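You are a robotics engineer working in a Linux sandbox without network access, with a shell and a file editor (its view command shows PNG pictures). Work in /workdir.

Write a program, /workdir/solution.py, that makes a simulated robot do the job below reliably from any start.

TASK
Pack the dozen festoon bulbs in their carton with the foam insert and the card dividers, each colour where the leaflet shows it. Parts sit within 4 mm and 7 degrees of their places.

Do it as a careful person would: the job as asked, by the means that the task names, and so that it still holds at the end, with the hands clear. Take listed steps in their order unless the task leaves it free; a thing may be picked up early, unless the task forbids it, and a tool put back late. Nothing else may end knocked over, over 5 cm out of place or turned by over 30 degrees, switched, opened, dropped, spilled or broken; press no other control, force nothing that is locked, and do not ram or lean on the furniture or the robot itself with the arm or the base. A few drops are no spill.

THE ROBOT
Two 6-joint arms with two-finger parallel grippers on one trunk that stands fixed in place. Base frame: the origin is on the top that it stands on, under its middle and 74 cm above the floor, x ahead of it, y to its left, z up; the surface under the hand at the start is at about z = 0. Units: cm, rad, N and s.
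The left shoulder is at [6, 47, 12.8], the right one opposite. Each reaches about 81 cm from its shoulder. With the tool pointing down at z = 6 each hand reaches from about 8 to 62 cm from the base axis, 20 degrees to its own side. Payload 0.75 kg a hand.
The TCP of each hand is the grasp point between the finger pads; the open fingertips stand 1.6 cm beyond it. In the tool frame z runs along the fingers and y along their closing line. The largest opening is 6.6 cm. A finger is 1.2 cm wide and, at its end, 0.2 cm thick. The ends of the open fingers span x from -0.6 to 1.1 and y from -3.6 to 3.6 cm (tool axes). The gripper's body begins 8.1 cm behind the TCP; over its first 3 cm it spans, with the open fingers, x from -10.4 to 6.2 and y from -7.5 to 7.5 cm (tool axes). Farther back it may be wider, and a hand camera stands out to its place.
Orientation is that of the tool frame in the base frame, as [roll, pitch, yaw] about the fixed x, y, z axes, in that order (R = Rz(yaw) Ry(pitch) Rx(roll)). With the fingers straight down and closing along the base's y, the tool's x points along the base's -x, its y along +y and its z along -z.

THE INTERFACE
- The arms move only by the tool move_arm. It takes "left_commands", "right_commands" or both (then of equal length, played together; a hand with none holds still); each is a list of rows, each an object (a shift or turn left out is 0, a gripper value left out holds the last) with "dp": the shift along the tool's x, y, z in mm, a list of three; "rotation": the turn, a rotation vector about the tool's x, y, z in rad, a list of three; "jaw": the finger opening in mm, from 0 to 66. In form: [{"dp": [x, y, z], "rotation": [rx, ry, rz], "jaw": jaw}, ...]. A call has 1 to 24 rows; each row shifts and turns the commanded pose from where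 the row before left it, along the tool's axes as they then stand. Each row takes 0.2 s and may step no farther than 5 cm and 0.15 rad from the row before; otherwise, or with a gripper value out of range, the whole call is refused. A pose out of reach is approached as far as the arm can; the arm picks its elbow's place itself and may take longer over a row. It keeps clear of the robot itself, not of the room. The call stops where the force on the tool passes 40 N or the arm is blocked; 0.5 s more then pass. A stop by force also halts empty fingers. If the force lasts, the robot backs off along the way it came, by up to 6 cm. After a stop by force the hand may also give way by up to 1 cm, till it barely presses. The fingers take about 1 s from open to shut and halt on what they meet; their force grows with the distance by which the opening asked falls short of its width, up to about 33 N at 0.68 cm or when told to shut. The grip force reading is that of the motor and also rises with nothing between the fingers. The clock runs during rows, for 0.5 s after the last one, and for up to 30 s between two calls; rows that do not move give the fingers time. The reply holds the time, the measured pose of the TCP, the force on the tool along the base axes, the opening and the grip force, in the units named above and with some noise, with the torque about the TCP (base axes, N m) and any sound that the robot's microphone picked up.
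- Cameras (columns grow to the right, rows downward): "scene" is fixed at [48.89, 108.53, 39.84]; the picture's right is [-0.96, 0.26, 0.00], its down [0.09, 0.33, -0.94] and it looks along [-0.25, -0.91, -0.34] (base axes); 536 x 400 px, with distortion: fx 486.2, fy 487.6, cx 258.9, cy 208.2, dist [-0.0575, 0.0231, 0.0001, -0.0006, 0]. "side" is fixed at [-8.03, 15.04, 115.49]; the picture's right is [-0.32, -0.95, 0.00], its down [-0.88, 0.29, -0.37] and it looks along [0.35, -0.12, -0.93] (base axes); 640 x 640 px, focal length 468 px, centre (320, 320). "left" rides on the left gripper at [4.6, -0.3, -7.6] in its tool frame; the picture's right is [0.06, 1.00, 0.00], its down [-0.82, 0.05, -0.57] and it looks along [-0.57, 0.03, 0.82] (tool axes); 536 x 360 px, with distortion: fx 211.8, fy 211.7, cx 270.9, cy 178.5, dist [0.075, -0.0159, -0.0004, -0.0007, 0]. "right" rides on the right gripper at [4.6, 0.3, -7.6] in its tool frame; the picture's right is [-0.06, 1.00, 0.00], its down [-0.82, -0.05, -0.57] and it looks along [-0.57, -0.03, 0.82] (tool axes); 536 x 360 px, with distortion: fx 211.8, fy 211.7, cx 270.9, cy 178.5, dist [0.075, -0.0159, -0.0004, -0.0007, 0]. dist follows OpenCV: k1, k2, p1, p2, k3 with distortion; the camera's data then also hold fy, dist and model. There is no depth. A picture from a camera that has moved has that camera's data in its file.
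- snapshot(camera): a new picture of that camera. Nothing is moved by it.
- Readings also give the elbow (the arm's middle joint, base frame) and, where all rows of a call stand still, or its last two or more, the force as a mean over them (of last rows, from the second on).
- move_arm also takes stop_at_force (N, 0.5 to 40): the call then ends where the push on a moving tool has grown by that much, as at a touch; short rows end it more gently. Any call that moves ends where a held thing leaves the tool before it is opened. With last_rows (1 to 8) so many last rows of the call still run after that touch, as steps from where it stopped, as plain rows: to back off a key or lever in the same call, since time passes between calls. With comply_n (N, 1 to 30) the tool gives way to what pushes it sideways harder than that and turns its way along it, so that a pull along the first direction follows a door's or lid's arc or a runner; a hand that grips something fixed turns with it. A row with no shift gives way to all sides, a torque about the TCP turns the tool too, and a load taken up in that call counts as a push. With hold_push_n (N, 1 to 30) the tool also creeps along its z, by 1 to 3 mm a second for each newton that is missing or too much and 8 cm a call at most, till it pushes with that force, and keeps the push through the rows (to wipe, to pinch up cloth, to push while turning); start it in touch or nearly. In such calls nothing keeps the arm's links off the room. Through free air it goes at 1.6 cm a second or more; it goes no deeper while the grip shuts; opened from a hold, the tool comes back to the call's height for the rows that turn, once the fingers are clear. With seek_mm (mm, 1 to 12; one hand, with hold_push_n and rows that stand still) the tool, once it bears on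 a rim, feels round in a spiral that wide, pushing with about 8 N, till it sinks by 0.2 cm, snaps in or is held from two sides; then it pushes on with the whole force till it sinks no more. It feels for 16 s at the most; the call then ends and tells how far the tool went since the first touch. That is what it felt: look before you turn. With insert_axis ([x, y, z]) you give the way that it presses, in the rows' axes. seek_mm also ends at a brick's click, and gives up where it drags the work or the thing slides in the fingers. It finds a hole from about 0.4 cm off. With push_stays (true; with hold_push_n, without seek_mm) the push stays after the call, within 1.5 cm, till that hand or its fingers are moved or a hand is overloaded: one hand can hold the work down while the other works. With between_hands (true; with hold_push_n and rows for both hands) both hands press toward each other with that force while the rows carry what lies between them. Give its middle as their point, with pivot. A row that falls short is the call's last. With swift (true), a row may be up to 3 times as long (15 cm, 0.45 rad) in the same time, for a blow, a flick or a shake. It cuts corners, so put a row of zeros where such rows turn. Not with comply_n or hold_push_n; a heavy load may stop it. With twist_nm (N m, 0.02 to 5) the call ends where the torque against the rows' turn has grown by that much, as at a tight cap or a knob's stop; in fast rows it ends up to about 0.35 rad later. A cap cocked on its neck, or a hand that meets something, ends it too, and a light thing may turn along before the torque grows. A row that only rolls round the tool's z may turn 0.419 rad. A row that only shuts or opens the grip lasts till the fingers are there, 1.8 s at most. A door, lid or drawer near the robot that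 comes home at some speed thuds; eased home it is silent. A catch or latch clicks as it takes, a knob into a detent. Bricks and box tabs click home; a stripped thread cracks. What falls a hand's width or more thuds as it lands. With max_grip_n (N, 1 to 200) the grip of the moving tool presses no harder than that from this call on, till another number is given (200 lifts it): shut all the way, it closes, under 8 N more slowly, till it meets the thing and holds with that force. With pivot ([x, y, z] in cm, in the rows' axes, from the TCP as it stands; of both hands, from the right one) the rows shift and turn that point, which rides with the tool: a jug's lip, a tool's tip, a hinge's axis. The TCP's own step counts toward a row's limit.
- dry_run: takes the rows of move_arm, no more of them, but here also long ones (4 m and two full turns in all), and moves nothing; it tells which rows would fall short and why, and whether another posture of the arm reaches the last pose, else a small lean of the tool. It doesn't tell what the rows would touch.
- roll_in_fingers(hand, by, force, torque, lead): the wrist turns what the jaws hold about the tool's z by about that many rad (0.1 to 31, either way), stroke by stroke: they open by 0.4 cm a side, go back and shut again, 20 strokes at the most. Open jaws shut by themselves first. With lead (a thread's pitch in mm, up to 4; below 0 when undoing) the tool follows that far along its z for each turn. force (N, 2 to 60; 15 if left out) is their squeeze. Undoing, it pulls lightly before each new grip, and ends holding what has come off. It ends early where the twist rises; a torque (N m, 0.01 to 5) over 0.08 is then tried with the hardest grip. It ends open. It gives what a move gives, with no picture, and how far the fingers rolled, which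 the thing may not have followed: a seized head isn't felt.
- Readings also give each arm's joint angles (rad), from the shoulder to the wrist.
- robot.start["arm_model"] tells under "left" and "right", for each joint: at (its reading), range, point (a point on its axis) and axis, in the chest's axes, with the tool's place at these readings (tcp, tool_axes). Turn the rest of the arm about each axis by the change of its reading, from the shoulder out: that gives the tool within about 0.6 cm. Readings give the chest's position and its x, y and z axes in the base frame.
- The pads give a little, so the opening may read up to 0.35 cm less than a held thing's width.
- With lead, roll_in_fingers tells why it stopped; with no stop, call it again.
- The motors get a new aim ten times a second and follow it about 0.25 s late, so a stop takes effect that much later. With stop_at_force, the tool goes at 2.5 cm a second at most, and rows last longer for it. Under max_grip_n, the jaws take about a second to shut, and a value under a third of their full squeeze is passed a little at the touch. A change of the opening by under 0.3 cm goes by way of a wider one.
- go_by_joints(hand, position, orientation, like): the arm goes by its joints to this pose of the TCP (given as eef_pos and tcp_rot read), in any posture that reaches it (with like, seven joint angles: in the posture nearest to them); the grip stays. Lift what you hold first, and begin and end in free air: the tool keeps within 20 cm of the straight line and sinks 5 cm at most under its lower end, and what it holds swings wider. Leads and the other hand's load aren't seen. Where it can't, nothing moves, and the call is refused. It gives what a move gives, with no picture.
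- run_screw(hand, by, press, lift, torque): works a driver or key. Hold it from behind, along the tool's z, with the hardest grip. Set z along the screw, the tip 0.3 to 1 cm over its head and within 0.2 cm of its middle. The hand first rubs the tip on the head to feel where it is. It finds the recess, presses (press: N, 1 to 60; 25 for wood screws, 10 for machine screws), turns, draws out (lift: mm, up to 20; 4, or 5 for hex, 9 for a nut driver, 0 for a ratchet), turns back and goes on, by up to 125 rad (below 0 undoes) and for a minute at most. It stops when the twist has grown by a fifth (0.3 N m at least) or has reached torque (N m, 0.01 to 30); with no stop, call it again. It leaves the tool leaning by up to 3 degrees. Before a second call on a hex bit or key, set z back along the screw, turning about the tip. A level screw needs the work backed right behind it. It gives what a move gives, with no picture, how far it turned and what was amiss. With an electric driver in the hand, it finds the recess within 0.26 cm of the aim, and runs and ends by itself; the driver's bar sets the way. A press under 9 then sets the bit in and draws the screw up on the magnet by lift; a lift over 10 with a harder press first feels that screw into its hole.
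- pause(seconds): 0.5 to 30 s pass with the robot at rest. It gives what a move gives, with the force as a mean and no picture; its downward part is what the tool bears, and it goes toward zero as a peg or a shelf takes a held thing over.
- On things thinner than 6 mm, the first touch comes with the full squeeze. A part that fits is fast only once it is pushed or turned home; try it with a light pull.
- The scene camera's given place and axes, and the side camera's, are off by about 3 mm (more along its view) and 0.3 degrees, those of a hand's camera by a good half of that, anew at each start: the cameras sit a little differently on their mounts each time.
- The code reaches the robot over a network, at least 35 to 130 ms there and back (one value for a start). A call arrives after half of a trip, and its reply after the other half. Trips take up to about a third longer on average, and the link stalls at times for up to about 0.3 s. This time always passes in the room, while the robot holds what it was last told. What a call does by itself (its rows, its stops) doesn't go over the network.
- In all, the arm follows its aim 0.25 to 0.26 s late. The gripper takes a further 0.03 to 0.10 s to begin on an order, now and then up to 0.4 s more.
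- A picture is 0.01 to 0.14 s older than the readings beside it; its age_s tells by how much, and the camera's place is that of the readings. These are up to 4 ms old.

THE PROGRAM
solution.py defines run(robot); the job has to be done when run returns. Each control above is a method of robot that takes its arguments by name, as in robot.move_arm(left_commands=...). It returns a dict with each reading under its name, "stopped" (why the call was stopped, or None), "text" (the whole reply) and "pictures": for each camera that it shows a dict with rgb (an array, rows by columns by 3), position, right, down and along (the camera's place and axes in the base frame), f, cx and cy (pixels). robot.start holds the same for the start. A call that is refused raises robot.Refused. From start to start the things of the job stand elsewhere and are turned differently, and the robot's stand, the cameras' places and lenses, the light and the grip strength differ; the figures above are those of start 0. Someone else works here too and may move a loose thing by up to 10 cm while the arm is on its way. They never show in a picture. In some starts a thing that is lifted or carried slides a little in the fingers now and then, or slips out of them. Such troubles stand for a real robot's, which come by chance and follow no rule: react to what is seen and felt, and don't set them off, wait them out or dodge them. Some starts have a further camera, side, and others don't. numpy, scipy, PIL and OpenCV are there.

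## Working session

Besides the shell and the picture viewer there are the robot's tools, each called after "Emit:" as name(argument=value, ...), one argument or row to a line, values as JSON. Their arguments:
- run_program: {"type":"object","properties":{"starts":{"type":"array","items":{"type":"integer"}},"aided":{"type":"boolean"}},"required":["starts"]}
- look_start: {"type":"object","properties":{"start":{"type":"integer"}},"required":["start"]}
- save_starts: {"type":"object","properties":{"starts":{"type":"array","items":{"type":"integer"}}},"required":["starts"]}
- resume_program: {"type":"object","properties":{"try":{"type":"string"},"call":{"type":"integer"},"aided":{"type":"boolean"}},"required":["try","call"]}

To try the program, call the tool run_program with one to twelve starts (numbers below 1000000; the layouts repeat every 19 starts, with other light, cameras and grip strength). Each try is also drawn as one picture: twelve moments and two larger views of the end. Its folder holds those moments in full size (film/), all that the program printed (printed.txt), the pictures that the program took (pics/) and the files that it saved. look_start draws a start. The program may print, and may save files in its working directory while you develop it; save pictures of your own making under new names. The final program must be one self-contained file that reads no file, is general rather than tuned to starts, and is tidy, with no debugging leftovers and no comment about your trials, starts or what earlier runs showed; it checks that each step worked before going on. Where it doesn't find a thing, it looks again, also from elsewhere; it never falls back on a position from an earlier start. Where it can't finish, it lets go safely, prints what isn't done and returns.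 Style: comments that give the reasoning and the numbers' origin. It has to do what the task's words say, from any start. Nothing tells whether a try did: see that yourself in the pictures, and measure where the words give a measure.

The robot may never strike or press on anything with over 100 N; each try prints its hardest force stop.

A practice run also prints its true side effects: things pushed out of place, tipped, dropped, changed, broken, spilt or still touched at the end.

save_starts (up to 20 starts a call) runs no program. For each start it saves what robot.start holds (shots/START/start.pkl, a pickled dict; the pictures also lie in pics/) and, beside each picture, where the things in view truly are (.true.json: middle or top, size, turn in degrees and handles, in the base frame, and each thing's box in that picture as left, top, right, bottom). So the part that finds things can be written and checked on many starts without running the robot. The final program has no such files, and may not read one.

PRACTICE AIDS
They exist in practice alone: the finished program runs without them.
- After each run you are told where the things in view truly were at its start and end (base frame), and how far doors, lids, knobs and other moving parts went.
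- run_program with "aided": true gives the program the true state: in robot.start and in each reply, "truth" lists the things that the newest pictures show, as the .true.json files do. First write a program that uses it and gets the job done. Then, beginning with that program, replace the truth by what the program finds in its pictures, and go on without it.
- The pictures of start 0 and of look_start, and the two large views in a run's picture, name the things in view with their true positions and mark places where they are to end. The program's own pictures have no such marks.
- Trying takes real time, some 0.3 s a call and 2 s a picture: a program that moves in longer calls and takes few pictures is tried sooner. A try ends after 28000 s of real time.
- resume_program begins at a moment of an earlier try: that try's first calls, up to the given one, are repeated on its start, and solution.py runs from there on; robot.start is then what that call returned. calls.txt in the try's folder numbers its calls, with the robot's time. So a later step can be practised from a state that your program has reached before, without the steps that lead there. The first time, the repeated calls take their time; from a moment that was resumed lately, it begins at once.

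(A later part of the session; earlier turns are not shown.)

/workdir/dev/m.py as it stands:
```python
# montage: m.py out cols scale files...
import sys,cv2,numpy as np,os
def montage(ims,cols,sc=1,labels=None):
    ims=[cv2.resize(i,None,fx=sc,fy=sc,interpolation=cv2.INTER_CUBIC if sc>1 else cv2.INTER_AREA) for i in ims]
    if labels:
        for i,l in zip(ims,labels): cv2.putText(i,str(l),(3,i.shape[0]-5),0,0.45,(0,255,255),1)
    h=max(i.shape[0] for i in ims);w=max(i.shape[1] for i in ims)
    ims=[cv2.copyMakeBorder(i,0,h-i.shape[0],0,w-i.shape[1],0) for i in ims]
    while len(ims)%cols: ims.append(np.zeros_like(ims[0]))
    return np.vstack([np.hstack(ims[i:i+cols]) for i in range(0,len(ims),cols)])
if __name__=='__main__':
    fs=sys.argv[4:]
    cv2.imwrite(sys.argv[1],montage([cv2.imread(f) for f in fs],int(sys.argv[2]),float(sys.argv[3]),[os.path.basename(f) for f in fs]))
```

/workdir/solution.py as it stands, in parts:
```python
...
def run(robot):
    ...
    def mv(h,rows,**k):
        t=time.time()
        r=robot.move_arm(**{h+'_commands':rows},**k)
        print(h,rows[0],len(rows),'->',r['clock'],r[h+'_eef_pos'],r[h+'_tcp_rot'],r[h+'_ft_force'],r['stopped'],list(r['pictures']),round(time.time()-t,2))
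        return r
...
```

View /workdir/v/a.png

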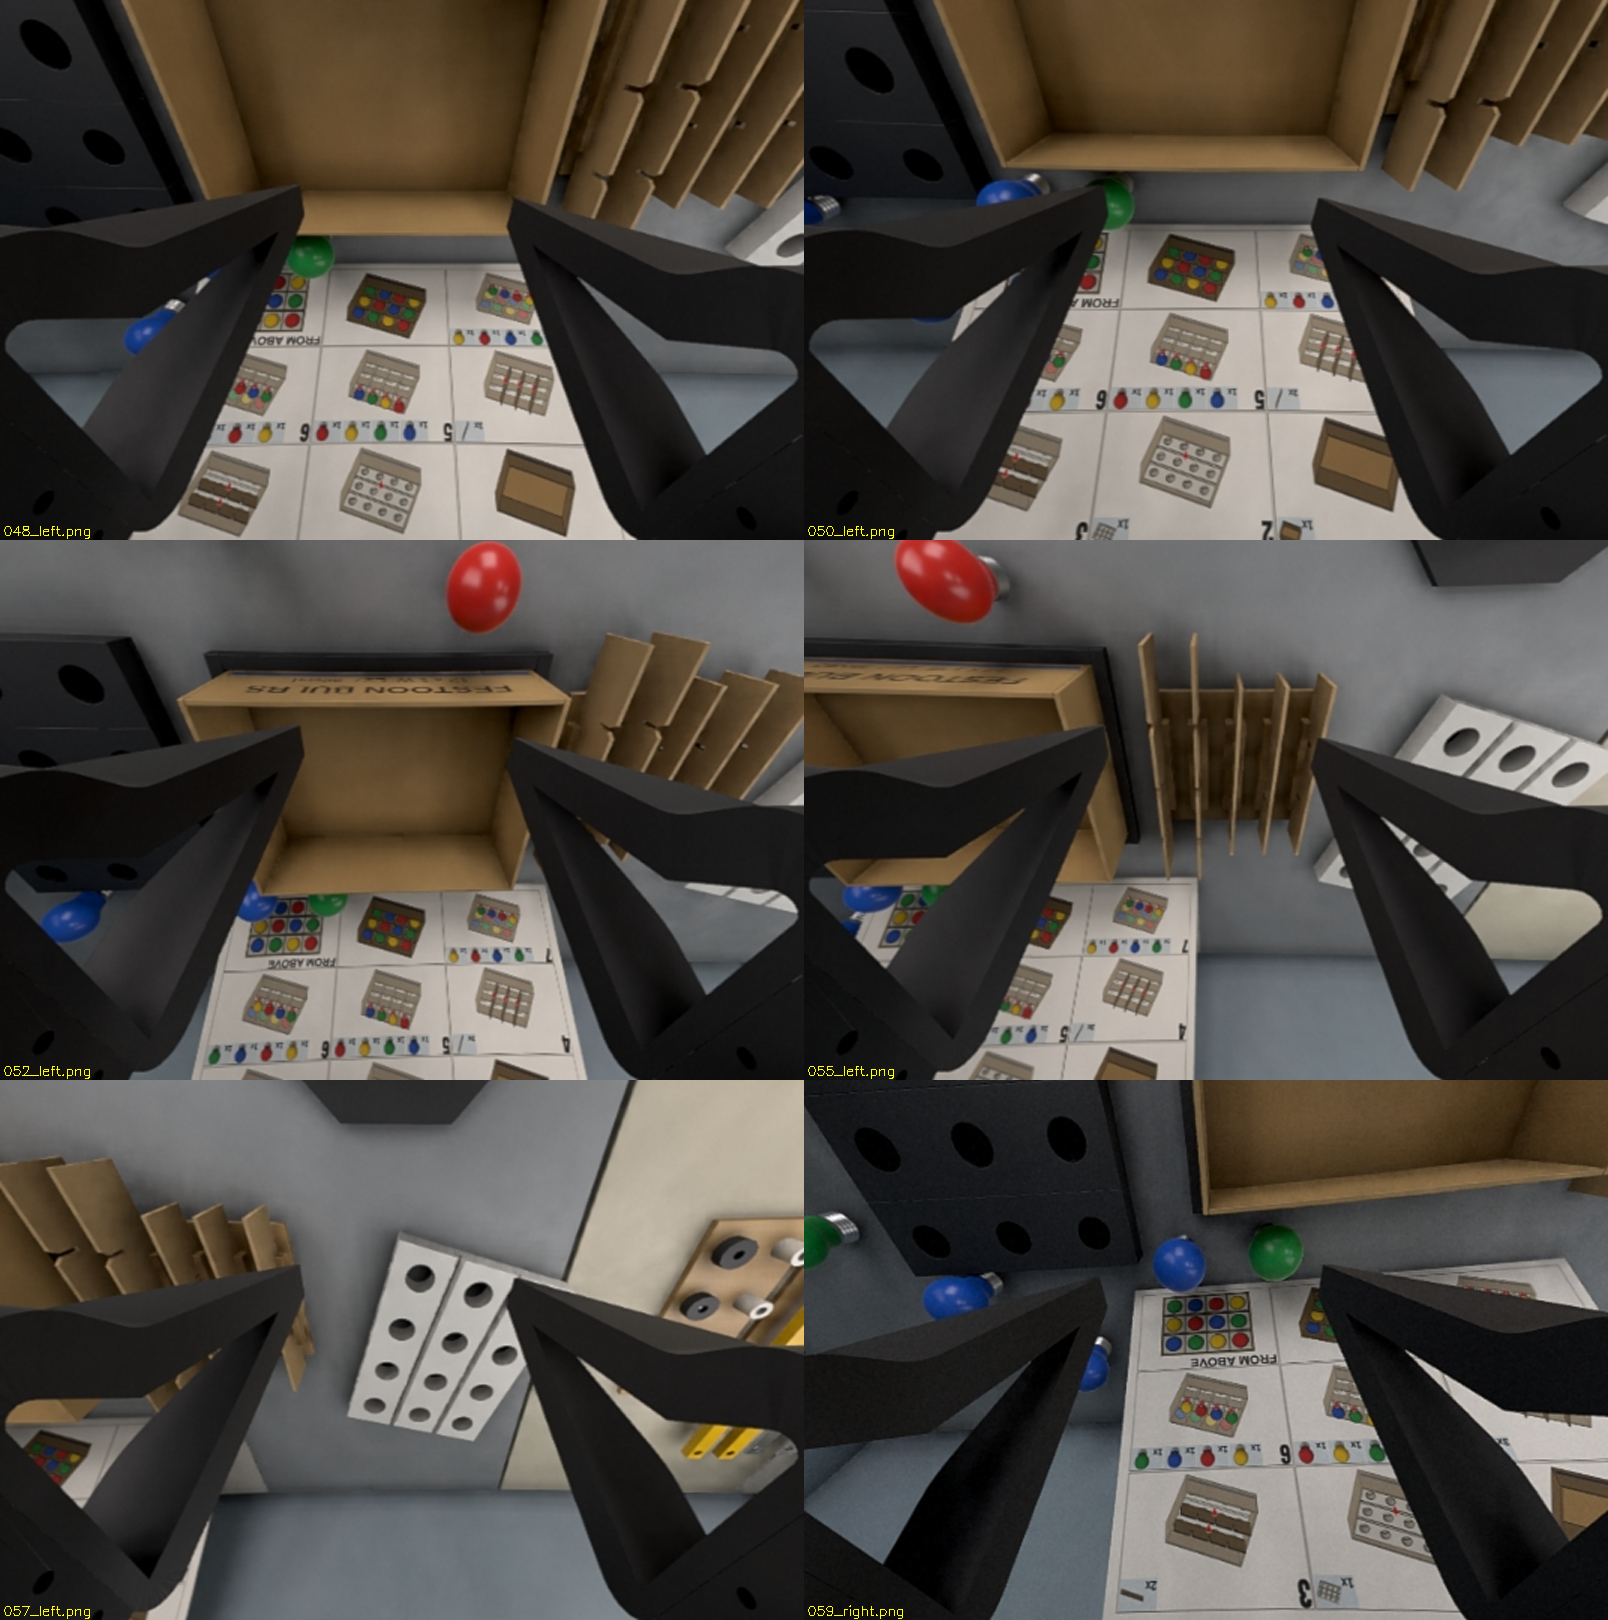

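```bash
cd /workdir; mkdir -p src
cat > dev/g.py <<'E'
import pickle,json,glob,numpy as np,cv2
def start(i): return pickle.load(open(f'/workdir/shots/{i}/start.pkl','rb'))
def truth(i):
    T={}
    for f in glob.glob(f'/workdir/shots/{i}/pics/*.true.json'):
        for t in json.load(open(f))['things']: T[(t['name'],tuple(t['centre']))]=t
    return [T[k] for k in sorted(T)]
def loadpic(f):
    d=json.load(open(f.replace('.png','.json'))); d['rgb']=cv2.imread(f)[:,:,::-1].copy(); return d
def proj(p,X):
    X=np.asarray(X,float);R=np.array([p['right'],p['down'],p['along']]);c=(X-p['position'])@R.T
    x=c[...,0]/c[...,2];y=c[...,1]/c[...,2];k1,k2,p1,p2,k3=p.get('dist',[0]*5);r=x*x+y*y;g=1+k1*r+k2*r*r+k3*r**3
    return np.stack([p['f']*(x*g+2*p1*x*y+p2*(r+2*x*x))+p['cx'],p.get('fy',p['f'])*(y*g+p1*(r+2*y*y)+2*p2*x*y)+p['cy']],-1)
def ortho(p,x0,x1,y0,y1,z,res):
    xs=np.arange(x1,x0,-res);ys=np.arange(y1,y0,-res)
    X,Y=np.meshgrid(xs,ys,indexing='ij');uv=proj(p,np.stack([X,Y,X*0+z],-1)).astype('f4')
    return cv2.remap(p['rgb'],uv[...,0],uv[...,1],cv2.INTER_CUBIC)[:,:,::-1].copy()
def origin(i):
    c=min([t['centre'] for t in truth(i) if t['name']=='long divider'],key=lambda c:c[1]); return np.array([c[0],c[1]-21.,0])
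E
cat > dev/c.py <<'E'
from g import *
from m import montage
out=[]
for z in [0,2,8,9]:
    ims=[]
    for i in range(38):
        o=origin(i);p=start(i)['pictures']['side']
        ims.append(ortho(p,o[0]-20,o[0]+30,o[1]-45,o[1]+45,z,0.1))
    im=np.percentile(ims,65,axis=0).astype('u1'); im=cv2.convertScaleAbs(im,alpha=1.5)
    for k in range(0,900,50): cv2.line(im,(k,0),(k,8),(0,0,255));cv2.putText(im,str(45-k//10),(k,20),0,.35,(0,0,255))
    for k in range(0,500,50): cv2.line(im,(0,k),(8,k),(0,0,255));cv2.putText(im,str(30-k//10),(10,k+4),0,.35,(0,0,255))
    out.append(im)
cv2.imwrite('../v/a.png',montage(out,2))
E
cd dev; python3 c.py
```

```text
(no output)
```

View /workdir/v/a.png

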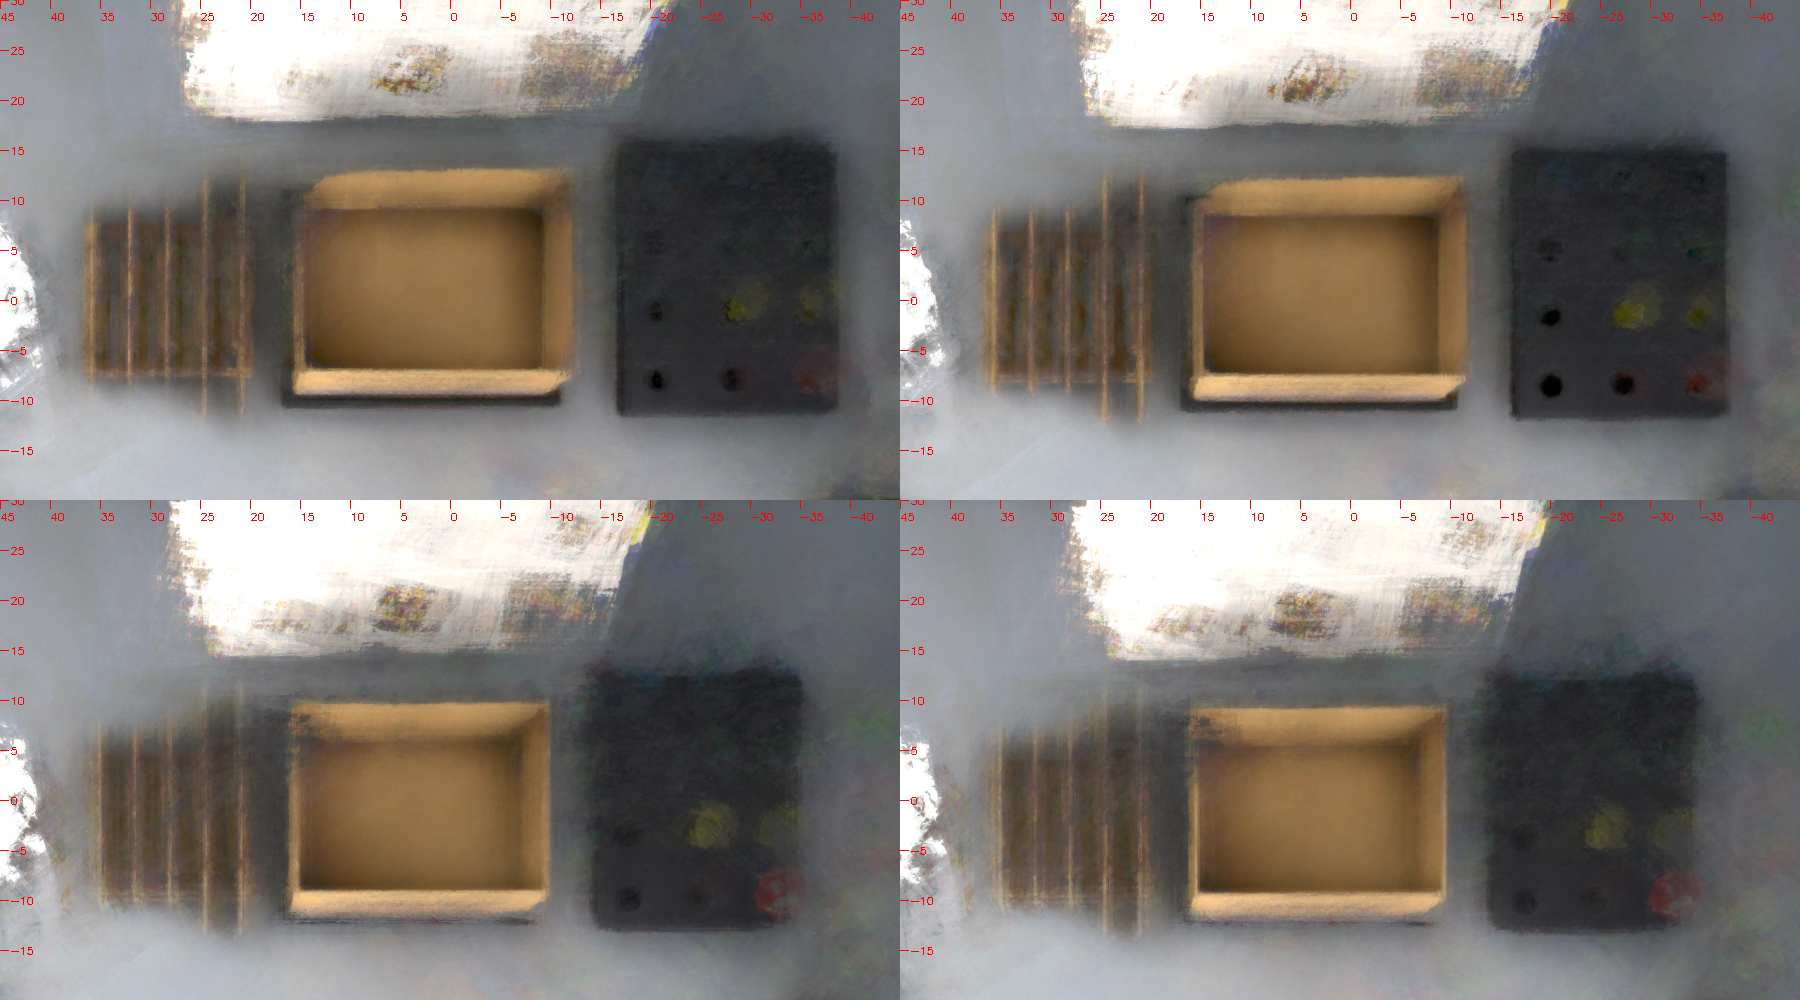

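```bash
cd /workdir
cat > dev/core0.py <<'E'
import numpy as np, pickle, time, cv2
from scipy.spatial.transform import Rotation
def rotvec(v): return cv2.Rodrigues(np.asarray(v,float))[0]
def turn_of(R): return Rotation.from_matrix(R).as_rotvec()
def rx(a): return rotvec([a,0,0])
def ry(a): return rotvec([0,a,0])
def rz(a): return rotvec([0,0,a])
def frame(p=(0,0,0),R=np.eye(3)):
    T=np.eye(4);T[:3,:3]=R;T[:3,3]=p;return T
inv=np.linalg.inv
L1,L2,L3,BEND=30.594,30.0,20.0,np.arctan2(6,30)
def sgn(h): return -1 if h=='left' else 1
def chain(h,q):
    S=np.array([6,-47*sgn(h),12.8]);A=rz(q[0]);E=S+A@ry(q[1]+BEND)@[0,0,L1];B=A@ry(q[1]+q[2]);W=E+B[:,2]*L2
    C=B@rz(q[3]);R=C@ry(q[4])@rz(q[5])
    return frame(W+R[:,2]*L3,R),np.array([S,S,E,W,W,W]),np.array([A[:,2],A[:,1],A[:,1],B[:,2],C[:,1],R[:,2]])
def fk(h,q): return chain(h,q)[0]
def jac(h,q):
    T,P,A=chain(h,q);return np.vstack([np.cross(A,T[:3,3]-P).T,A.T])
def ik(h,T):
    w=T[:3,3]-T[:3,2]*L3-[6,-47*sgn(h),12.8];d=np.linalg.norm(w)
    if d>L1+L2-.3: return None
    az=np.arctan2(w[1],w[0]);a=np.arccos(w[2]/d)-np.arccos((L1*L1+d*d-L2*L2)/(2*L1*d));b=np.arccos((d*d-L1*L1-L2*L2)/(2*L1*L2))
    M=(rz(az)@ry(a+b)).T@T[:3,:3]
    return np.array([az,a-BEND,b+BEND,np.arctan2(M[1,2],M[0,2]),np.arccos(M[2,2]),np.arctan2(M[2,1],-M[2,0])])
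def pose(r,h): return frame(r[h+'_eef_pos'],Rotation.from_euler('xyz',r[h+'_tcp_rot']).as_matrix())
def joints(r,h):
    s=sgn(h);return np.delete(r[h+'_joint angles'],2)*[s,1,1,s,1,s]
def down(head,lean=0,side=0): return rz(head)@ry(np.pi-lean)@rx(side)
class Bot:
    def __init__(s,robot):
        s.robot=robot;s.r=robot.start;s.cmd={h:pose(s.r,h) for h in('left','right')};s.log=[];s.n=0
    def rows(s,h,T,n):
        C=s.cmd[h];q0=ik(h,C);q1=ik(h,T);out=[];P=C
        for i in range(1,n+1):
            t=i/n;t=t*t*(3-2*t)*.5+.5*t
            N=fk(h,q0+(q1-q0)*t);N[:3,3]=C[:3,3]+(T[:3,3]-C[:3,3])*t;D=inv(P)@N;P=N
            out.append({'dp':(D[:3,3]*10).tolist(),'rotation':turn_of(D[:3,:3]).tolist()})
        return out
    def go(s,jaw=None,**Ts):
        n=1
        while True:
            R={h:s.rows(h,T,n) for h,T in Ts.items()}
            if all(np.linalg.norm(r['dp'])<35 and np.linalg.norm(r['rotation'])<.14 for v in R.values() for r in v): break
            n+=1
        for v in R.values():
            v.append({'dp':[0,0,0]})
            if jaw is not None: v[0]['jaw']=jaw
        for i in range(0,n+1,24): s.r=s.robot.move_arm(**{h+'_commands':v[i:i+24] for h,v in R.items()})
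        s.cmd.update(Ts)
        if s.r['stopped'] or 'short' in s.r['text']: print(s.r['text'])
        s.log.append(dict(cmd=dict(s.cmd),r={k:v for k,v in s.r.items() if k not in('pictures','truth')},pics={}))
    def snap(s,c):
        p=s.robot.snapshot(camera=c)['pictures'][c];s.log[-1]['pics'][c]=p;return p
E
cat dev/core0.py - > solution.py <<'E'
def run(robot):
    b=Bot(robot);tr=robot.start['truth']
    o=min([t['centre'] for t in tr if t['name']=='long divider'],key=lambda c:c[1]);o=np.array([o[0],o[1]-21,0])
    foam=np.array([t['centre'] for t in tr if 'foam' in t['name']][0])
    rng=np.random.default_rng(1)
    def rnd(h,tgt):
        while True:
            S=np.array([6,-47*sgn(h),0]);az=np.arctan2(*(tgt-S)[1::-1])
            R=down(az+rng.uniform(-1.6,1.6),rng.uniform(-.15,.6),rng.uniform(-.2,.2))
            d=rng.uniform(24,36);cam=tgt-R@np.array([-.25,rng.uniform(-.1,.1),.97])*d
            T=frame(cam-R@[4.6,0,-7.6],R);q=ik(h,T)
            if q is None or T[2,3]<14 or T[0,3]>o[0]+8 or np.linalg.norm((T[:3,3]-20*T[:3,2]-S)[:2])<17 or T[0,3]-20*T[0,2]<16 or q[4]>2.05: continue
            return T
    for i in range(36):
        if i<18: L,R=foam,o+[1.5,-29,2]
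        elif i<27: L,R=o+[.5,6,5],o+[1.5,-34,2]
        else: L,R=foam,o+[.5,-2,5]
        b.go(left=rnd('left',L),right=rnd('right',R))
        b.snap('left');b.snap('right')
        if i in(3,10): b.snap('side');b.snap('scene')
        if i%4==0:
            for k in range(8):
                b.go(**{h:fk(h,ik(h,b.cmd[h])+rng.normal(size=6)*[.006,.006,.008,.012,.012,.015]) for h in b.cmd})
    pickle.dump(b.log,open('log.pkl','wb'))
E
```

```text
(no output)
```

Emit:
run_program(
  starts=[1,10],
  aided=true,
)

```text
start 1: the program ran to its end; ended at 199 s after 185 calls; force stops 0; side effects: none; picture: runs/005_start1/film.png
truly, at the start (base frame, cm): foam insert middle [36.8, 49.0, 1.3], turned -170.0 degrees; long divider middle [36.0, 24.6, 3.5], turned 0.0 degrees; long divider middle [36.0, 21.0, 3.5], turned 0.0 degrees; short divider middle [36.0, 35.4, 3.0], turned 0.0 degrees; short divider middle [36.0, 31.8, 3.0], turned 0.0 degrees; short divider middle [36.0, 28.2, 3.0], turned 0.0 degrees; red festoon bulb middle [16.4, -9.4, 3.9], turned 27.0 degrees; yellow festoon bulb middle [34.1, -34.2, 4.3], turned 137.0 degrees; green festoon bulb middle [15.3, -29.9, 3.9], turned -162.0 degrees; blue festoon bulb middle [61.1, -30.3, 3.9], turned 9.0 degrees; green festoon bulb middle [46.5, -45.5, 3.9], turned 161.0 degrees; blue festoon bulb middle [53.4, -29.2, 3.9], turned 164.0 degrees; red festoon bulb middle [29.6, -14.7, 3.9], turned 103.0 degrees; yellow festoon bulb middle [34.1, -27.0, 4.3], turned 59.0 degrees; yellow festoon bulb middle [6.8, -6.7, 3.9], turned -5.0 degrees; red festoon bulb middle [17.9, -37.1, 3.9], turned -12.0 degrees
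truly, at the end (base frame, cm): foam insert middle [36.8, 49.0, 1.3], turned -170.0 degrees; long divider middle [36.0, 24.6, 3.5], turned 0.0 degrees; long divider middle [36.0, 21.0, 3.5], turned 0.0 degrees; short divider middle [36.0, 35.4, 3.0], turned 0.0 degrees; short divider middle [36.0, 31.8, 3.0], turned 0.0 degrees; short divider middle [36.0, 28.2, 3.0], turned 0.0 degrees; red festoon bulb middle [16.4, -9.4, 3.9], turned 27.0 degrees; yellow festoon bulb middle [34.1, -34.2, 4.3], turned 137.0 degrees; green festoon bulb middle [15.3, -29.9, 3.9], turned -162.0 degrees; blue festoon bulb middle [61.1, -30.3, 3.9], turned 9.0 degrees; green festoon bulb middle [46.5, -45.5, 3.9], turned 161.0 degrees; blue festoon bulb middle [53.4, -29.2, 3.9], turned 164.0 degrees; red festoon bulb middle [29.6, -14.7, 3.9], turned 103.0 degrees; yellow festoon bulb middle [34.1, -27.0, 4.3], turned 59.0 degrees; yellow festoon bulb middle [6.8, -6.7, 3.9], turned -5.0 degrees; red festoon bulb middle [17.9, -37.1, 3.9], turned -12.0 degrees

start 10: the program ran to its end; ended at 232 s after 190 calls; force stops 0; side effects: none; picture: runs/005_start10/film.png
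truly, at the start (base frame, cm): foam insert middle [32.7, 49.6, 1.3], turned 147.0 degrees; long divider middle [36.0, 19.6, 3.5], turned 0.0 degrees; long divider middle [36.0, 16.0, 3.5], turned 0.0 degrees; short divider middle [36.0, 30.4, 3.0], turned 0.0 degrees; short divider middle [36.0, 26.8, 3.0], turned 0.0 degrees; short divider middle [36.0, 23.2, 3.0], turned 0.0 degrees; red festoon bulb middle [21.6, -14.4, 3.9], turned 123.0 degrees; yellow festoon bulb middle [62.2, -32.7, 3.9], turned 167.0 degrees; green festoon bulb middle [42.3, -51.9, 3.9], turned -6.0 degrees; blue festoon bulb middle [26.8, -48.6, 3.9], turned -72.0 degrees; green festoon bulb middle [8.7, -26.1, 3.9], turned -92.0 degrees; blue festoon bulb middle [50.7, -50.1, 3.9], turned -158.0 degrees; red festoon bulb middle [10.0, -14.9, 3.9], turned 100.0 degrees; yellow festoon bulb middle [34.1, -32.0, 4.3], turned 59.0 degrees; yellow festoon bulb middle [20.0, -47.3, 3.9], turned 177.0 degrees; red festoon bulb middle [35.4, -49.0, 3.9], turned -170.0 degrees
truly, at the end (base frame, cm): foam insert middle [32.7, 49.6, 1.3], turned 147.0 degrees; long divider middle [36.0, 19.6, 3.5], turned 0.0 degrees; long divider middle [36.0, 16.0, 3.5], turned 0.0 degrees; short divider middle [36.0, 30.4, 3.0], turned 0.0 degrees; short divider middle [36.0, 26.8, 3.0], turned 0.0 degrees; short divider middle [36.0, 23.2, 3.0], turned 0.0 degrees; red festoon bulb middle [21.6, -14.4, 3.9], turned 123.0 degrees; yellow festoon bulb middle [62.2, -32.7, 3.9], turned 167.0 degrees; green festoon bulb middle [42.3, -51.9, 3.9], turned -6.0 degrees; blue festoon bulb middle [26.8, -48.6, 3.9], turned -72.0 degrees; green festoon bulb middle [8.7, -26.1, 3.9], turned -92.0 degrees; blue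 festoon bulb middle [50.7, -50.1, 3.9], turned -158.0 degrees; red festoon bulb middle [10.0, -14.9, 3.9], turned 100.0 degrees; yellow festoon bulb middle [34.1, -32.0, 4.3], turned 59.0 degrees; yellow festoon bulb middle [20.0, -47.3, 3.9], turned 177.0 degrees; red festoon bulb middle [35.4, -49.0, 3.9], turned -170.0 degrees
```

```bash
cd /workdir; df -h . | tail -1; ls -la runs/005_start1; head -c 1500 runs/005_start1/printed.txt; cat > dev/d.py <<'E'
from core0 import *
np.set_printoptions(precision=3,suppress=True,linewidth=160)
try:
    import matplotlib; print('mpl')
except Exception as e: print(e)
ims=[]
for run in ['005_start1','005_start10']:
  log=pickle.load(open(f'../runs/{run}/log.pkl','rb'))
  for h in('left','right'):
    E=[];TAU=[];Q=[];FE=[]
    for l in log:
        r=l['r'];q=ik(h,pose(r,h));qc=ik(h,l['cmd'][h])
        if q is None: q=joints(r,h)
        FE.append(q-joints(r,h))
        tau=jac(h,q).T@np.r_[np.array(r[h+'_ft_force'])/100,r[h+'_ft_torque']]
        E.append(qc-q);TAU.append(-tau);Q.append(q)
    E=np.array(E);TAU=np.array(TAU);Q=np.array(Q);D=np.vstack([np.zeros(6),np.diff(Q,axis=0)])
    print(run,h,'fk',np.std(FE,0),np.mean(FE,0))
    for j in range(6):
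        k=np.polyfit(TAU[:,j],E[:,j],1);m=D[:,j]>.002;n=D[:,j]<-.002
        print(j,'1/kp,off %.4f %.4f res %.4f'%(*k,np.std(E[:,j]-np.polyval(k,TAU[:,j]))),'lag+ %.4f %.4f lag- %.4f %.4f'%(E[m,j].mean(),E[m,j].std(),E[n,j].mean(),E[n,j].std()),'tau+ %.2f %.2f tau- %.2f %.2f'%(TAU[m,j].mean(),TAU[m,j].std(),TAU[n,j].mean(),TAU[n,j].std()))
E
cd dev; python3 d.py
```

```text
/dev/vda        252G  1.7G   80G   3% /
total 45944
drwxr-xr-x 4 agent agent     4096 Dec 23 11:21 .
drwxr-xr-x 6 agent agent     4096 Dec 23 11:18 ..
-rw-r--r-- 1 agent agent     3672 Jan  1  1970 calls.txt
drwxr-xr-x 2 agent agent     4096 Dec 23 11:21 film
-rw-r--r-- 1 agent agent  1312832 Jan  1  1970 film.png
-rw-r--r-- 1 agent agent 45706724 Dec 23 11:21 log.pkl
drwxr-xr-x 2 agent agent     4096 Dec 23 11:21 pics
-rw-r--r-- 1 agent agent        0 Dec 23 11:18 printed.txt
-rw-r--r-- 1 agent agent     4070 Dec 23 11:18 solution.py
No module named 'matplotlib'
005_start1 left fk [0.001 0.001 0.001 0.001 0.001 0.001] [ 0.    -0.002  0.001 -0.     0.    -0.001]
0 1/kp,off 0.0014 -0.0065 res 0.0057 lag+ -0.0036 0.0050 lag- -0.0099 0.0055 tau+ 0.13 0.27 tau- -0.17 0.36
1 1/kp,off 0.0070 -0.0076 res 0.0116 lag+ 0.0037 0.0068 lag- -0.0217 0.0068 tau+ 0.01 0.61 tau- -0.34 0.61
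2 1/kp,off 0.0022 0.0003 res 0.0065 lag+ 0.0050 0.0052 lag- -0.0023 0.0070 tau+ 1.59 0.56 tau- -1.37 0.70
3 1/kp,off 0.0050 0.0115 res 0.0069 lag+ 0.0143 0.0072 lag- 0.0091 0.0062 tau+ -0.00 0.15 tau- -0.00 0.18
4 1/kp,off 0.0008 -0.0024 res 0.0061 lag+ 0.0019 0.0047 lag- -0.0061 0.0050 tau+ -0.14 0.87 tau- 0.34 0.82
5 1/kp,off 0.0764 -0.0089 res 0.0070 lag+ -0.0049 0.0063 lag- -0.0120 0.0064 tau+ 0.02 0.02 tau- -0.02 0.02
005_start1 right fk [0.001 0.001 0.001 0.001 0.001 0.001] [-0.    -0.002  0.001  0.     0.     0.001]
0 1/kp,off 0.0099 0.0073 res 0.0068 lag+ 0.0092 0.0055 lag- 0.0050 0.0058 tau+ 0.17 0.30 tau- -0.26 0.32
1 1/kp,off 0.0023 -0.0040 res 0.0110 lag+ 0.0095 0.0046 lag- -0.0147 0.0038 tau+ -0.44 0.65 tau- -0.23 0.56
2 1/kp,off 0.0033 -0.0009 res 0.0046 lag+ 0.0064 0.0041 lag- -0.0072 0.0051 tau+ 1.86 0.70 tau- -1.81 0.88
3 1/kp,off 0.0031 -0.0073 res 0.0081 lag+ -0.0043 0.0071 lag- -0.0097 0.0079 tau+ 0.01 0.19 tau- 0.01 0.32
4 1/kp,off 0.0001 -0.0018 res 0.0063 lag+ 0.0021 0.0048 lag- -0.0051 0.0048 tau+ -0.30 0.97 tau- 0.59 0.85
5 1/kp,off 0.0596 0.0086 res 0.0080 lag+ 0.0129 0.0071 lag- 0.0046 0.0063 tau+ 0.01 0.02 tau- -0.01 0.02
005_start10 left fk [0.001 0.001 0.001 0.001 0.001 0.001] [ 0.    -0.001  0.001 -0.     0.    -0.001]
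0 1/kp,off 0.0019 -0.0080 res 0.0075 lag+ -0.0075 0.0064 lag- -0.0109 0.0077 tau+ 0.16 0.23 tau- -0.14 0.28
1 1/kp,off 0.0082 -0.0017 res 0.0116 lag+ 0.0068 0.0059 lag- -0.0107 0.0118 tau+ -0.05 0.65 tau- -0.21 0.51
2 1/kp,off 0.0031 -0.0039 res 0.0065 lag+ 0.0005 0.0047 lag- -0.0068 0.0097 tau+ 1.33 0.52 tau- -1.14 1.14
3 1/kp,off 0.0030 0.0092 res 0.0085 lag+ 0.0111 0.0084 lag- 0.0067 0.0085 tau+ 0.03 0.17 tau- -0.02 0.18
4 1/kp,off 0.0003 0.0010 res 0.0053 lag+ 0.0047 0.0045 lag- -0.0022 0.0039 tau+ -0.12 0.89 tau- 0.19 0.74
5 1/kp,off -0.0032 -0.0070 res 0.0086 lag+ -0.0044 0.0077 lag- -0.0080 0.0090 tau+ 0.01 0.02 tau- -0.02 0.02
005_start10 right fk [0.001 0.001 0.001 0.001 0.001 0.001] [-0.    -0.002  0.001  0.     0.     0.001]
0 1/kp,off 0.0055 0.0060 res 0.0061 lag+ 0.0084 0.0043 lag- 0.0039 0.0080 tau+ 0.09 0.21 tau- -0.08 0.44
1 1/kp,off 0.0002 -0.0064 res 0.0111 lag+ 0.0024 0.0064 lag- -0.0149 0.0091 tau+ -0.24 0.77 tau- -0.41 0.62
2 1/kp,off 0.0018 0.0017 res 0.0099 lag+ 0.0061 0.0063 lag- -0.0000 0.0139 tau+ 1.27 1.36 tau- -1.70 1.09
3 1/kp,off 0.0039 -0.0083 res 0.0076 lag+ -0.0047 0.0069 lag- -0.0118 0.0070 tau+ 0.01 0.27 tau- 0.03 0.20
4 1/kp,off 0.0015 -0.0006 res 0.0068 lag+ 0.0020 0.0073 lag- -0.0035 0.0059 tau+ -0.34 1.02 tau- 0.27 1.12
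5 1/kp,off 0.0731 0.0074 res 0.0062 lag+ 0.0101 0.0057 lag- 0.0039 0.0061 tau+ 0.00 0.02 tau- -0.01 0.02
```

```bash
cd /workdir/dev; cat > d.py <<'E'
from core0 import *
np.set_printoptions(precision=2,suppress=True,linewidth=160)
for run in ['005_start1']:
  log=pickle.load(open(f'../runs/{run}/log.pkl','rb'))
  for h in('left',):
   for d in [0,5,9.5,13,16,20]:
    E=[];TAU=[];Q=[]
    for l in log:
        r=l['r'];q=ik(h,pose(r,h));qc=ik(h,l['cmd'][h])
        if q is None: q=joints(r,h)
        F=np.array(r[h+'_ft_force'])/100
        tau=jac(h,q).T@np.r_[F,r[h+'_ft_torque']+np.cross(-d*pose(r,h)[:3,2],F)]
        E.append(qc-q);TAU.append(-tau);Q.append(q)
    E=np.array(E)*1e3;TAU=np.array(TAU);Q=np.array(Q);D=np.vstack([np.zeros(6),np.diff(Q,axis=0)])
    sm=np.abs(D[1:]).max(1)<.08
    dE=np.diff(E,axis=0)[sm];dT=np.diff(TAU,axis=0)[sm];k=(dE*dT).sum(0)/(dT*dT).sum(0)
    print(d,k,(dE-k*dT).std(0),dE.std(0))
   for i in range(36): print(i,(D[i]*1e3).round().astype(int),E[i].round(1))
E
python3 d.py
```

```text
0 [ 3.03  1.86  3.41  3.83  3.53 43.71] [3.29 5.01 4.45 4.   5.94 4.84] [3.42 5.11 6.04 4.11 6.37 5.1 ]
5 [ 3.43  4.21  3.94  5.97  5.71 43.71] [3.27 4.72 4.36 3.96 5.7  4.84] [3.42 5.11 6.04 4.11 6.37 5.1 ]
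9.5 [ 3.69  6.25  4.53 10.29  9.51 43.71] [3.26 4.28 4.27 3.88 5.25 4.84] [3.42 5.11 6.04 4.11 6.37 5.1 ]
13 [ 3.77  7.06  5.08 17.89 14.37 43.71] [3.25 3.94 4.2  3.74 4.64 4.84] [3.42 5.11 6.04 4.11 6.37 5.1 ]
16 [ 3.76  7.11  5.62 29.7  18.74 43.71] [3.26 3.72 4.15 3.54 4.04 4.84] [3.42 5.11 6.04 4.11 6.37 5.1 ]
20 [ 3.61  6.58  6.42 31.4  18.71 43.71] [3.26 3.57 4.1  3.61 4.13 4.84] [3.42 5.11 6.04 4.11 6.37 5.1 ]
0 [0 0 0 0 0 0] [ -5.9 -13.9   5.   16.1  -3.  -12.6]
1 [  1  -3   8  11 -30 -27] [ -6.7 -12.1   7.6  17.   -5.7 -14.5]
2 [  0  -1  11  12 -15 -30] [-9.4  0.7  1.8 12.9  2.9 -9.2]
3 [-3  1 -1  0  7  2] [-7.1  0.6  3.   6.4  3.3  2.1]
4 [ 2 -1  0 -7 -1 13] [-3.2  1.  -7.2  9.6  5.5 -6.5]
5 [-4 -1  0 -1  1  6] [-9.5  3.1  2.6  6.6 -5.3 -1.6]
6 [  0   0  -4 -15   2   9] [-4.9  4.1 -6.8  7.6  3.1  0.1]
7 [  0   0  -1 -25   1   8] [-5.1  2.5  2.3  5.9  0.2 -7.3]
8 [  7   1   0 -20  16   1] [ -4.9   4.1  -4.5   8.2   5.2 -10. ]
9 [ 340   -2   99 -105 -151  427] [ -5.  -14.3   0.2  13.3   2.4  -2.8]
10 [ -551   249  -237   308   193 -1306] [-7.4 11.8 -6.1  8.7  7.5 -6.5]
11 [ 779  -34 -139 -378   67 3197] [ -8.3 -13.5 -11.8  14.2   6.2  -8.2]
12 [  69  -74  232 -173 -143 -493] [-11.5 -22.7   0.   13.8   0.5 -21.7]
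13 [ 1  0 11  1 -1 -4] [ -8.7 -18.8   4.9  15.3  -5.7 -20. ]
14 [-1 -3  8 11  1  0] [-11.3 -23.    2.2  19.7  -1.2 -17.4]
15 [ -6  -1   1  17   4 -39] [-14.4 -20.7  -2.2  17.2   5.8 -19.3]
16 [8 0 0 2 0 1] [-11.6  -8.2 -10.6  19.8  -2.  -20.7]
17 [ -2   0   0 -11  -5  -4] [-11.1 -11.1 -11.3  16.5  -2.5 -19.3]
18 [ -5   2 -17   4 -10 -14] [-10.5 -16.4  -4.9  18.8  -6.5 -16.8]
19 [ -6  -2  -2 -12  -6  -5] [-13.2 -10.   -8.6  17.5   0.5 -14.4]
20 [ 0  0 -1  0  1  0] [-14.9  -8.2 -10.5  16.8   2.8 -25.2]
21 [ -231   348  -620    88   415 -1576] [-12.4   6.4 -10.2  15.5   6.8 -17.9]
22 [ 370 -133  339  -74 -204 1656] [ -6.7 -28.6   1.   14.   -1.2 -11.6]
23 [ 361  184 -169 -227  143 1584] [ -3.5  -5.3 -14.2  12.    6.7  -3.2]
24 [-436 -371  367  262 -315 -835] [-20.3 -25.5   3.4  22.2  -6.3 -22.6]
25 [-8 -1  1 18 -2 -4] [-16.5 -23.7  -0.   21.2  -4.4 -14. ]
26 [ -2  -7   1 -12   4  -2] [-15.3 -25.2  -1.4  13.3   8.4 -13.4]
27 [ 0 -3  4  7  3  4] [-16.  -25.2   2.3  19.5   5.6 -10.6]
28 [  0  -9   9 -12  -2   7] [-14.1 -23.3  -2.3  15.6   1.6 -14.8]
29 [-12   0   1  10   0   9] [-12.5 -17.9   0.5  16.3  -2.7 -11.3]
30 [ -1  -1  10   3 -18   8] [-12.1 -16.6  -0.4  22.2   0.2 -12.3]
31 [-7  0  7  0  0 -1] [-12.1 -13.8   0.8  14.2   6.6  -9.7]
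32 [ 5 -1  2  0  3  6] [-10.4  -9.3  -6.9  22.1  13.  -17.6]
33 [  40    0   52  -37  -84 -158] [ -8.1 -21.3   0.2  16.   -3.  -19.9]
34 [ 734  162  -16 -430  163  811] [  2.6  -8.6 -13.    6.5   1.9  -4.1]
35 [ -933  -262    43   559  -113 -1978] [-14.2 -18.2  -0.1  22.1  -2.  -16.6]
```

```bash
cd /workdir; cat dev/core0.py - > solution.py <<'E'
def run(robot):
    b=Bot(robot)
    b.go(left=frame([36,30,16],down(0)))
    np.set_printoptions(precision=1,suppress=True,linewidth=160)
    T0=pose(b.r,'left')
    def ser(row,n,extra=0):
        out=[]
        for i in range(n):
            r=robot.move_arm(left_commands=[row]+[{'dp':[0,0,0]}]*extra);D=inv(T0)@pose(r,'left')
            out.append(np.r_[D[:3,3]*10,turn_of(D[:3,:3])*1e3,r['left_ft_force']])
        print(row);print(np.array(out).T)
    ser({'dp':[0,0,0]},6)
    ser({'rotation':[0,0,.002]},16)
    ser({'rotation':[0,0.002,0]},16)
    ser({'dp':[0,0.3,0]},20)
    ser({'dp':[0,2,0]},12)
    out=[]
    for i in range(12):
        r=robot.move_arm(left_commands=[{'dp':[0,0,20*(-1)**i]}]+[{'dp':[0,0,0]}]);D=inv(T0)@pose(r,'left')
        out.append(np.r_[D[:3,3]*10,turn_of(D[:3,:3])*1e3,r['left_ft_force']])
    print(np.array(out).T)
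E
```

```text
(no output)
```

Emit:
run_program(
  starts=[1],
  aided=true,
)

```text
start 1: the program ran to its end; ended at 68 s after 83 calls; force stops 0; side effects: none; picture: runs/006_start1/film.png
truly, at the start (base frame, cm): foam insert middle [36.8, 49.0, 1.3], turned -170.0 degrees; long divider middle [36.0, 24.6, 3.5], turned 0.0 degrees; long divider middle [36.0, 21.0, 3.5], turned 0.0 degrees; short divider middle [36.0, 35.4, 3.0], turned 0.0 degrees; short divider middle [36.0, 31.8, 3.0], turned 0.0 degrees; short divider middle [36.0, 28.2, 3.0], turned 0.0 degrees; red festoon bulb middle [16.4, -9.4, 3.9], turned 27.0 degrees; yellow festoon bulb middle [34.1, -34.2, 4.3], turned 137.0 degrees; green festoon bulb middle [15.3, -29.9, 3.9], turned -162.0 degrees; blue festoon bulb middle [61.1, -30.3, 3.9], turned 9.0 degrees; green festoon bulb middle [46.5, -45.5, 3.9], turned 161.0 degrees; blue festoon bulb middle [53.4, -29.2, 3.9], turned 164.0 degrees; red festoon bulb middle [29.6, -14.7, 3.9], turned 103.0 degrees; yellow festoon bulb middle [34.1, -27.0, 4.3], turned 59.0 degrees; yellow festoon bulb middle [6.8, -6.7, 3.9], turned -5.0 degrees; red festoon bulb middle [17.9, -37.1, 3.9], turned -12.0 degrees
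truly, at the end (base frame, cm): foam insert middle [36.8, 49.0, 1.3], turned -170.0 degrees; long divider middle [36.0, 24.6, 3.5], turned 0.0 degrees; long divider middle [36.0, 21.0, 3.5], turned 0.0 degrees; short divider middle [36.0, 35.4, 3.0], turned 0.0 degrees; short divider middle [36.0, 31.8, 3.0], turned 0.0 degrees; short divider middle [36.0, 28.2, 3.0], turned 0.0 degrees; red festoon bulb middle [16.4, -9.4, 3.9], turned 27.0 degrees; yellow festoon bulb middle [34.1, -34.2, 4.3], turned 137.0 degrees; green festoon bulb middle [15.3, -29.9, 3.9], turned -162.0 degrees; blue festoon bulb middle [61.1, -30.3, 3.9], turned 9.0 degrees; green festoon bulb middle [46.5, -45.5, 3.9], turned 161.0 degrees; blue festoon bulb middle [53.4, -29.2, 3.9], turned 164.0 degrees; red festoon bulb middle [29.6, -14.7, 3.9], turned 103.0 degrees; yellow festoon bulb middle [34.1, -27.0, 4.3], turned 59.0 degrees; yellow festoon bulb middle [6.8, -6.7, 3.9], turned -5.0 degrees; red festoon bulb middle [17.9, -37.1, 3.9], turned -12.0 degrees
5.  -5.   2.  -0.   0.   0.   0.   2.   2.   2.  10.   8.  10. ]
 [30.  30.  30.  30.  30.  30.  30.  30.  30.  28.  30.  30.  28.  30.  30.  30. ]
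 [ 1.1  1.5 -1.  -0.6  0.1 -2.6 -3.3 -2.5 -2.5 -1.7 -1.5 -1.4 -0.8 -4.3 -4.7 -3.1]
 [-0.6 -0.8  0.1  0.  -0.1  2.  -0.2  0.1  1.5  0.2  0.9  0.6  0.5  2.1  2.1  1.4]
 [-2.2 -1.5 -3.  -2.3 -2.3 -2.2 -2.2 -3.2 -2.2 -2.2 -1.6 -2.1 -1.4 -2.9 -2.9 -2.3]]
{'dp': [0, 0.3, 0]}
[[ 2.2  2.2  2.2  2.1  2.1  2.1  2.2  1.9  1.9  1.6  1.5  1.6  1.1  1.1  1.1 -0.  -0.  -0.   0.1  0.2]
 [ 2.4  2.3  2.3  2.4  2.5  2.5  2.6  3.2  3.2  3.6  3.4  3.5  4.9  5.   5.1  6.1  6.2  6.3  6.8  6.9]
 [-5.  -5.1 -5.1 -5.1 -5.1 -5.1 -5.  -5.2 -5.2 -5.2 -5.1 -5.  -5.2 -5.1 -5.1 -4.6 -4.6 -4.5 -4.6 -4.5]
 [ 4.4  4.5  4.5  4.4  4.4  4.4  4.5  4.4  4.4  4.4  4.4  4.4  4.4  4.4  4.4  4.4  4.4  4.4  4.4  4.4]
 [10.  10.  10.  10.  10.  10.  10.  10.  10.  10.  10.  10.  10.  12.  12.  12.  12.  12.  12.  12. ]
 [30.  28.  28.  30.  30.  30.  28.  30.  30.  30.  30.  30.  30.  30.  30.  28.  28.  28.  28.  28. ]
 [-2.2 -1.9 -1.2  0.1  0.  -0.1  0.6 -0.8 -1.  -0.8 -0.1  1.   0.4  0.8  0.7  0.9  1.4  0.3  2.3  2.1]
 [ 0.7  1.3  0.4 -1.4 -1.4 -0.3 -0.1  0.5  0.  -0.2 -0.9 -0.5 -1.1 -1.4 -1.2 -0.7 -1.5 -0.5 -2.5 -2.1]
 [-1.6 -1.4  0.   1.4  0.4 -0.1  0.1 -0.1 -0.3  0.6  0.7  0.8  0.2  0.5 -0.2  0.8  0.8  0.3  1.9  2.3]]
{'dp': [0, 2, 0]}
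[[ 0.2  0.  -0.4 -0.3 -0.9 -1.2 -0.9 -1.2 -0.4 -1.1 -0.9 -0.9]
 [ 8.4 11.1 12.2 14.  15.5 18.5 20.3 21.9 24.1 25.9 27.5 29.6]
 [-3.8 -2.4 -2.5 -1.6 -1.3 -0.5  1.   0.9  1.9  1.2  1.3  1. ]
 [ 2.3  1.1  2.3  0.   0.  -1.  -3.  -3.  -3.  -3.1 -1.1 -1. ]
 [16.  19.  19.  22.  22.  26.  29.9 29.9 32.9 30.9 30.9 31. ]
 [29.  28.  28.  30.  30.  28.  28.1 28.1 28.1 30.1 30.  28. ]
 [ 3.4  4.4  4.6  3.7  5.6  5.8  6.3  5.9  6.   4.7  5.4  6. ]
 [-2.1 -2.4 -3.  -2.8 -2.9 -3.2 -3.3 -4.2 -3.2 -2.5 -3.  -3.8]
 [ 0.4  1.7  0.4  1.6  0.7  0.5  1.2  0.6  1.5 -0.9  0.3  0.5]]
[[-0.2  0.2 -0.4  0.8 -0.   1.1 -0.2  0.1 -1.  -0.9 -2.8 -0.7]
 [31.1 31.3 31.1 31.6 31.8 32.4 31.8 32.7 32.5 33.1 32.2 32.9]
 [15.   3.4 14.6  4.6 15.   4.5 15.1  2.7 13.8  2.  11.9  1.9]
 [ 4.3 -3.1  4.3 -3.1  4.4 -3.1  4.4 -3.   5.4 -1.   8.5 -1.1]
 [19.  34.9 18.  34.9 17.  35.9 15.  32.9 14.  30.   9.1 31. ]
 [28.  28.1 28.  28.1 26.  28.1 27.  28.1 27.  29.  27.  29. ]
 [ 4.3  0.1  2.8  1.1  3.9  0.   2.9  0.1  4.  -0.2  2.   0.6]
 [-2.2 -0.5 -1.7 -0.3 -1.8 -0.2 -1.9 -0.2 -1.3 -0.1 -1.4  0. ]
 [ 1.  -4.5  2.5 -4.6  2.2 -4.7  1.9 -3.6  2.3 -3.8  2.5 -4.1]]
```

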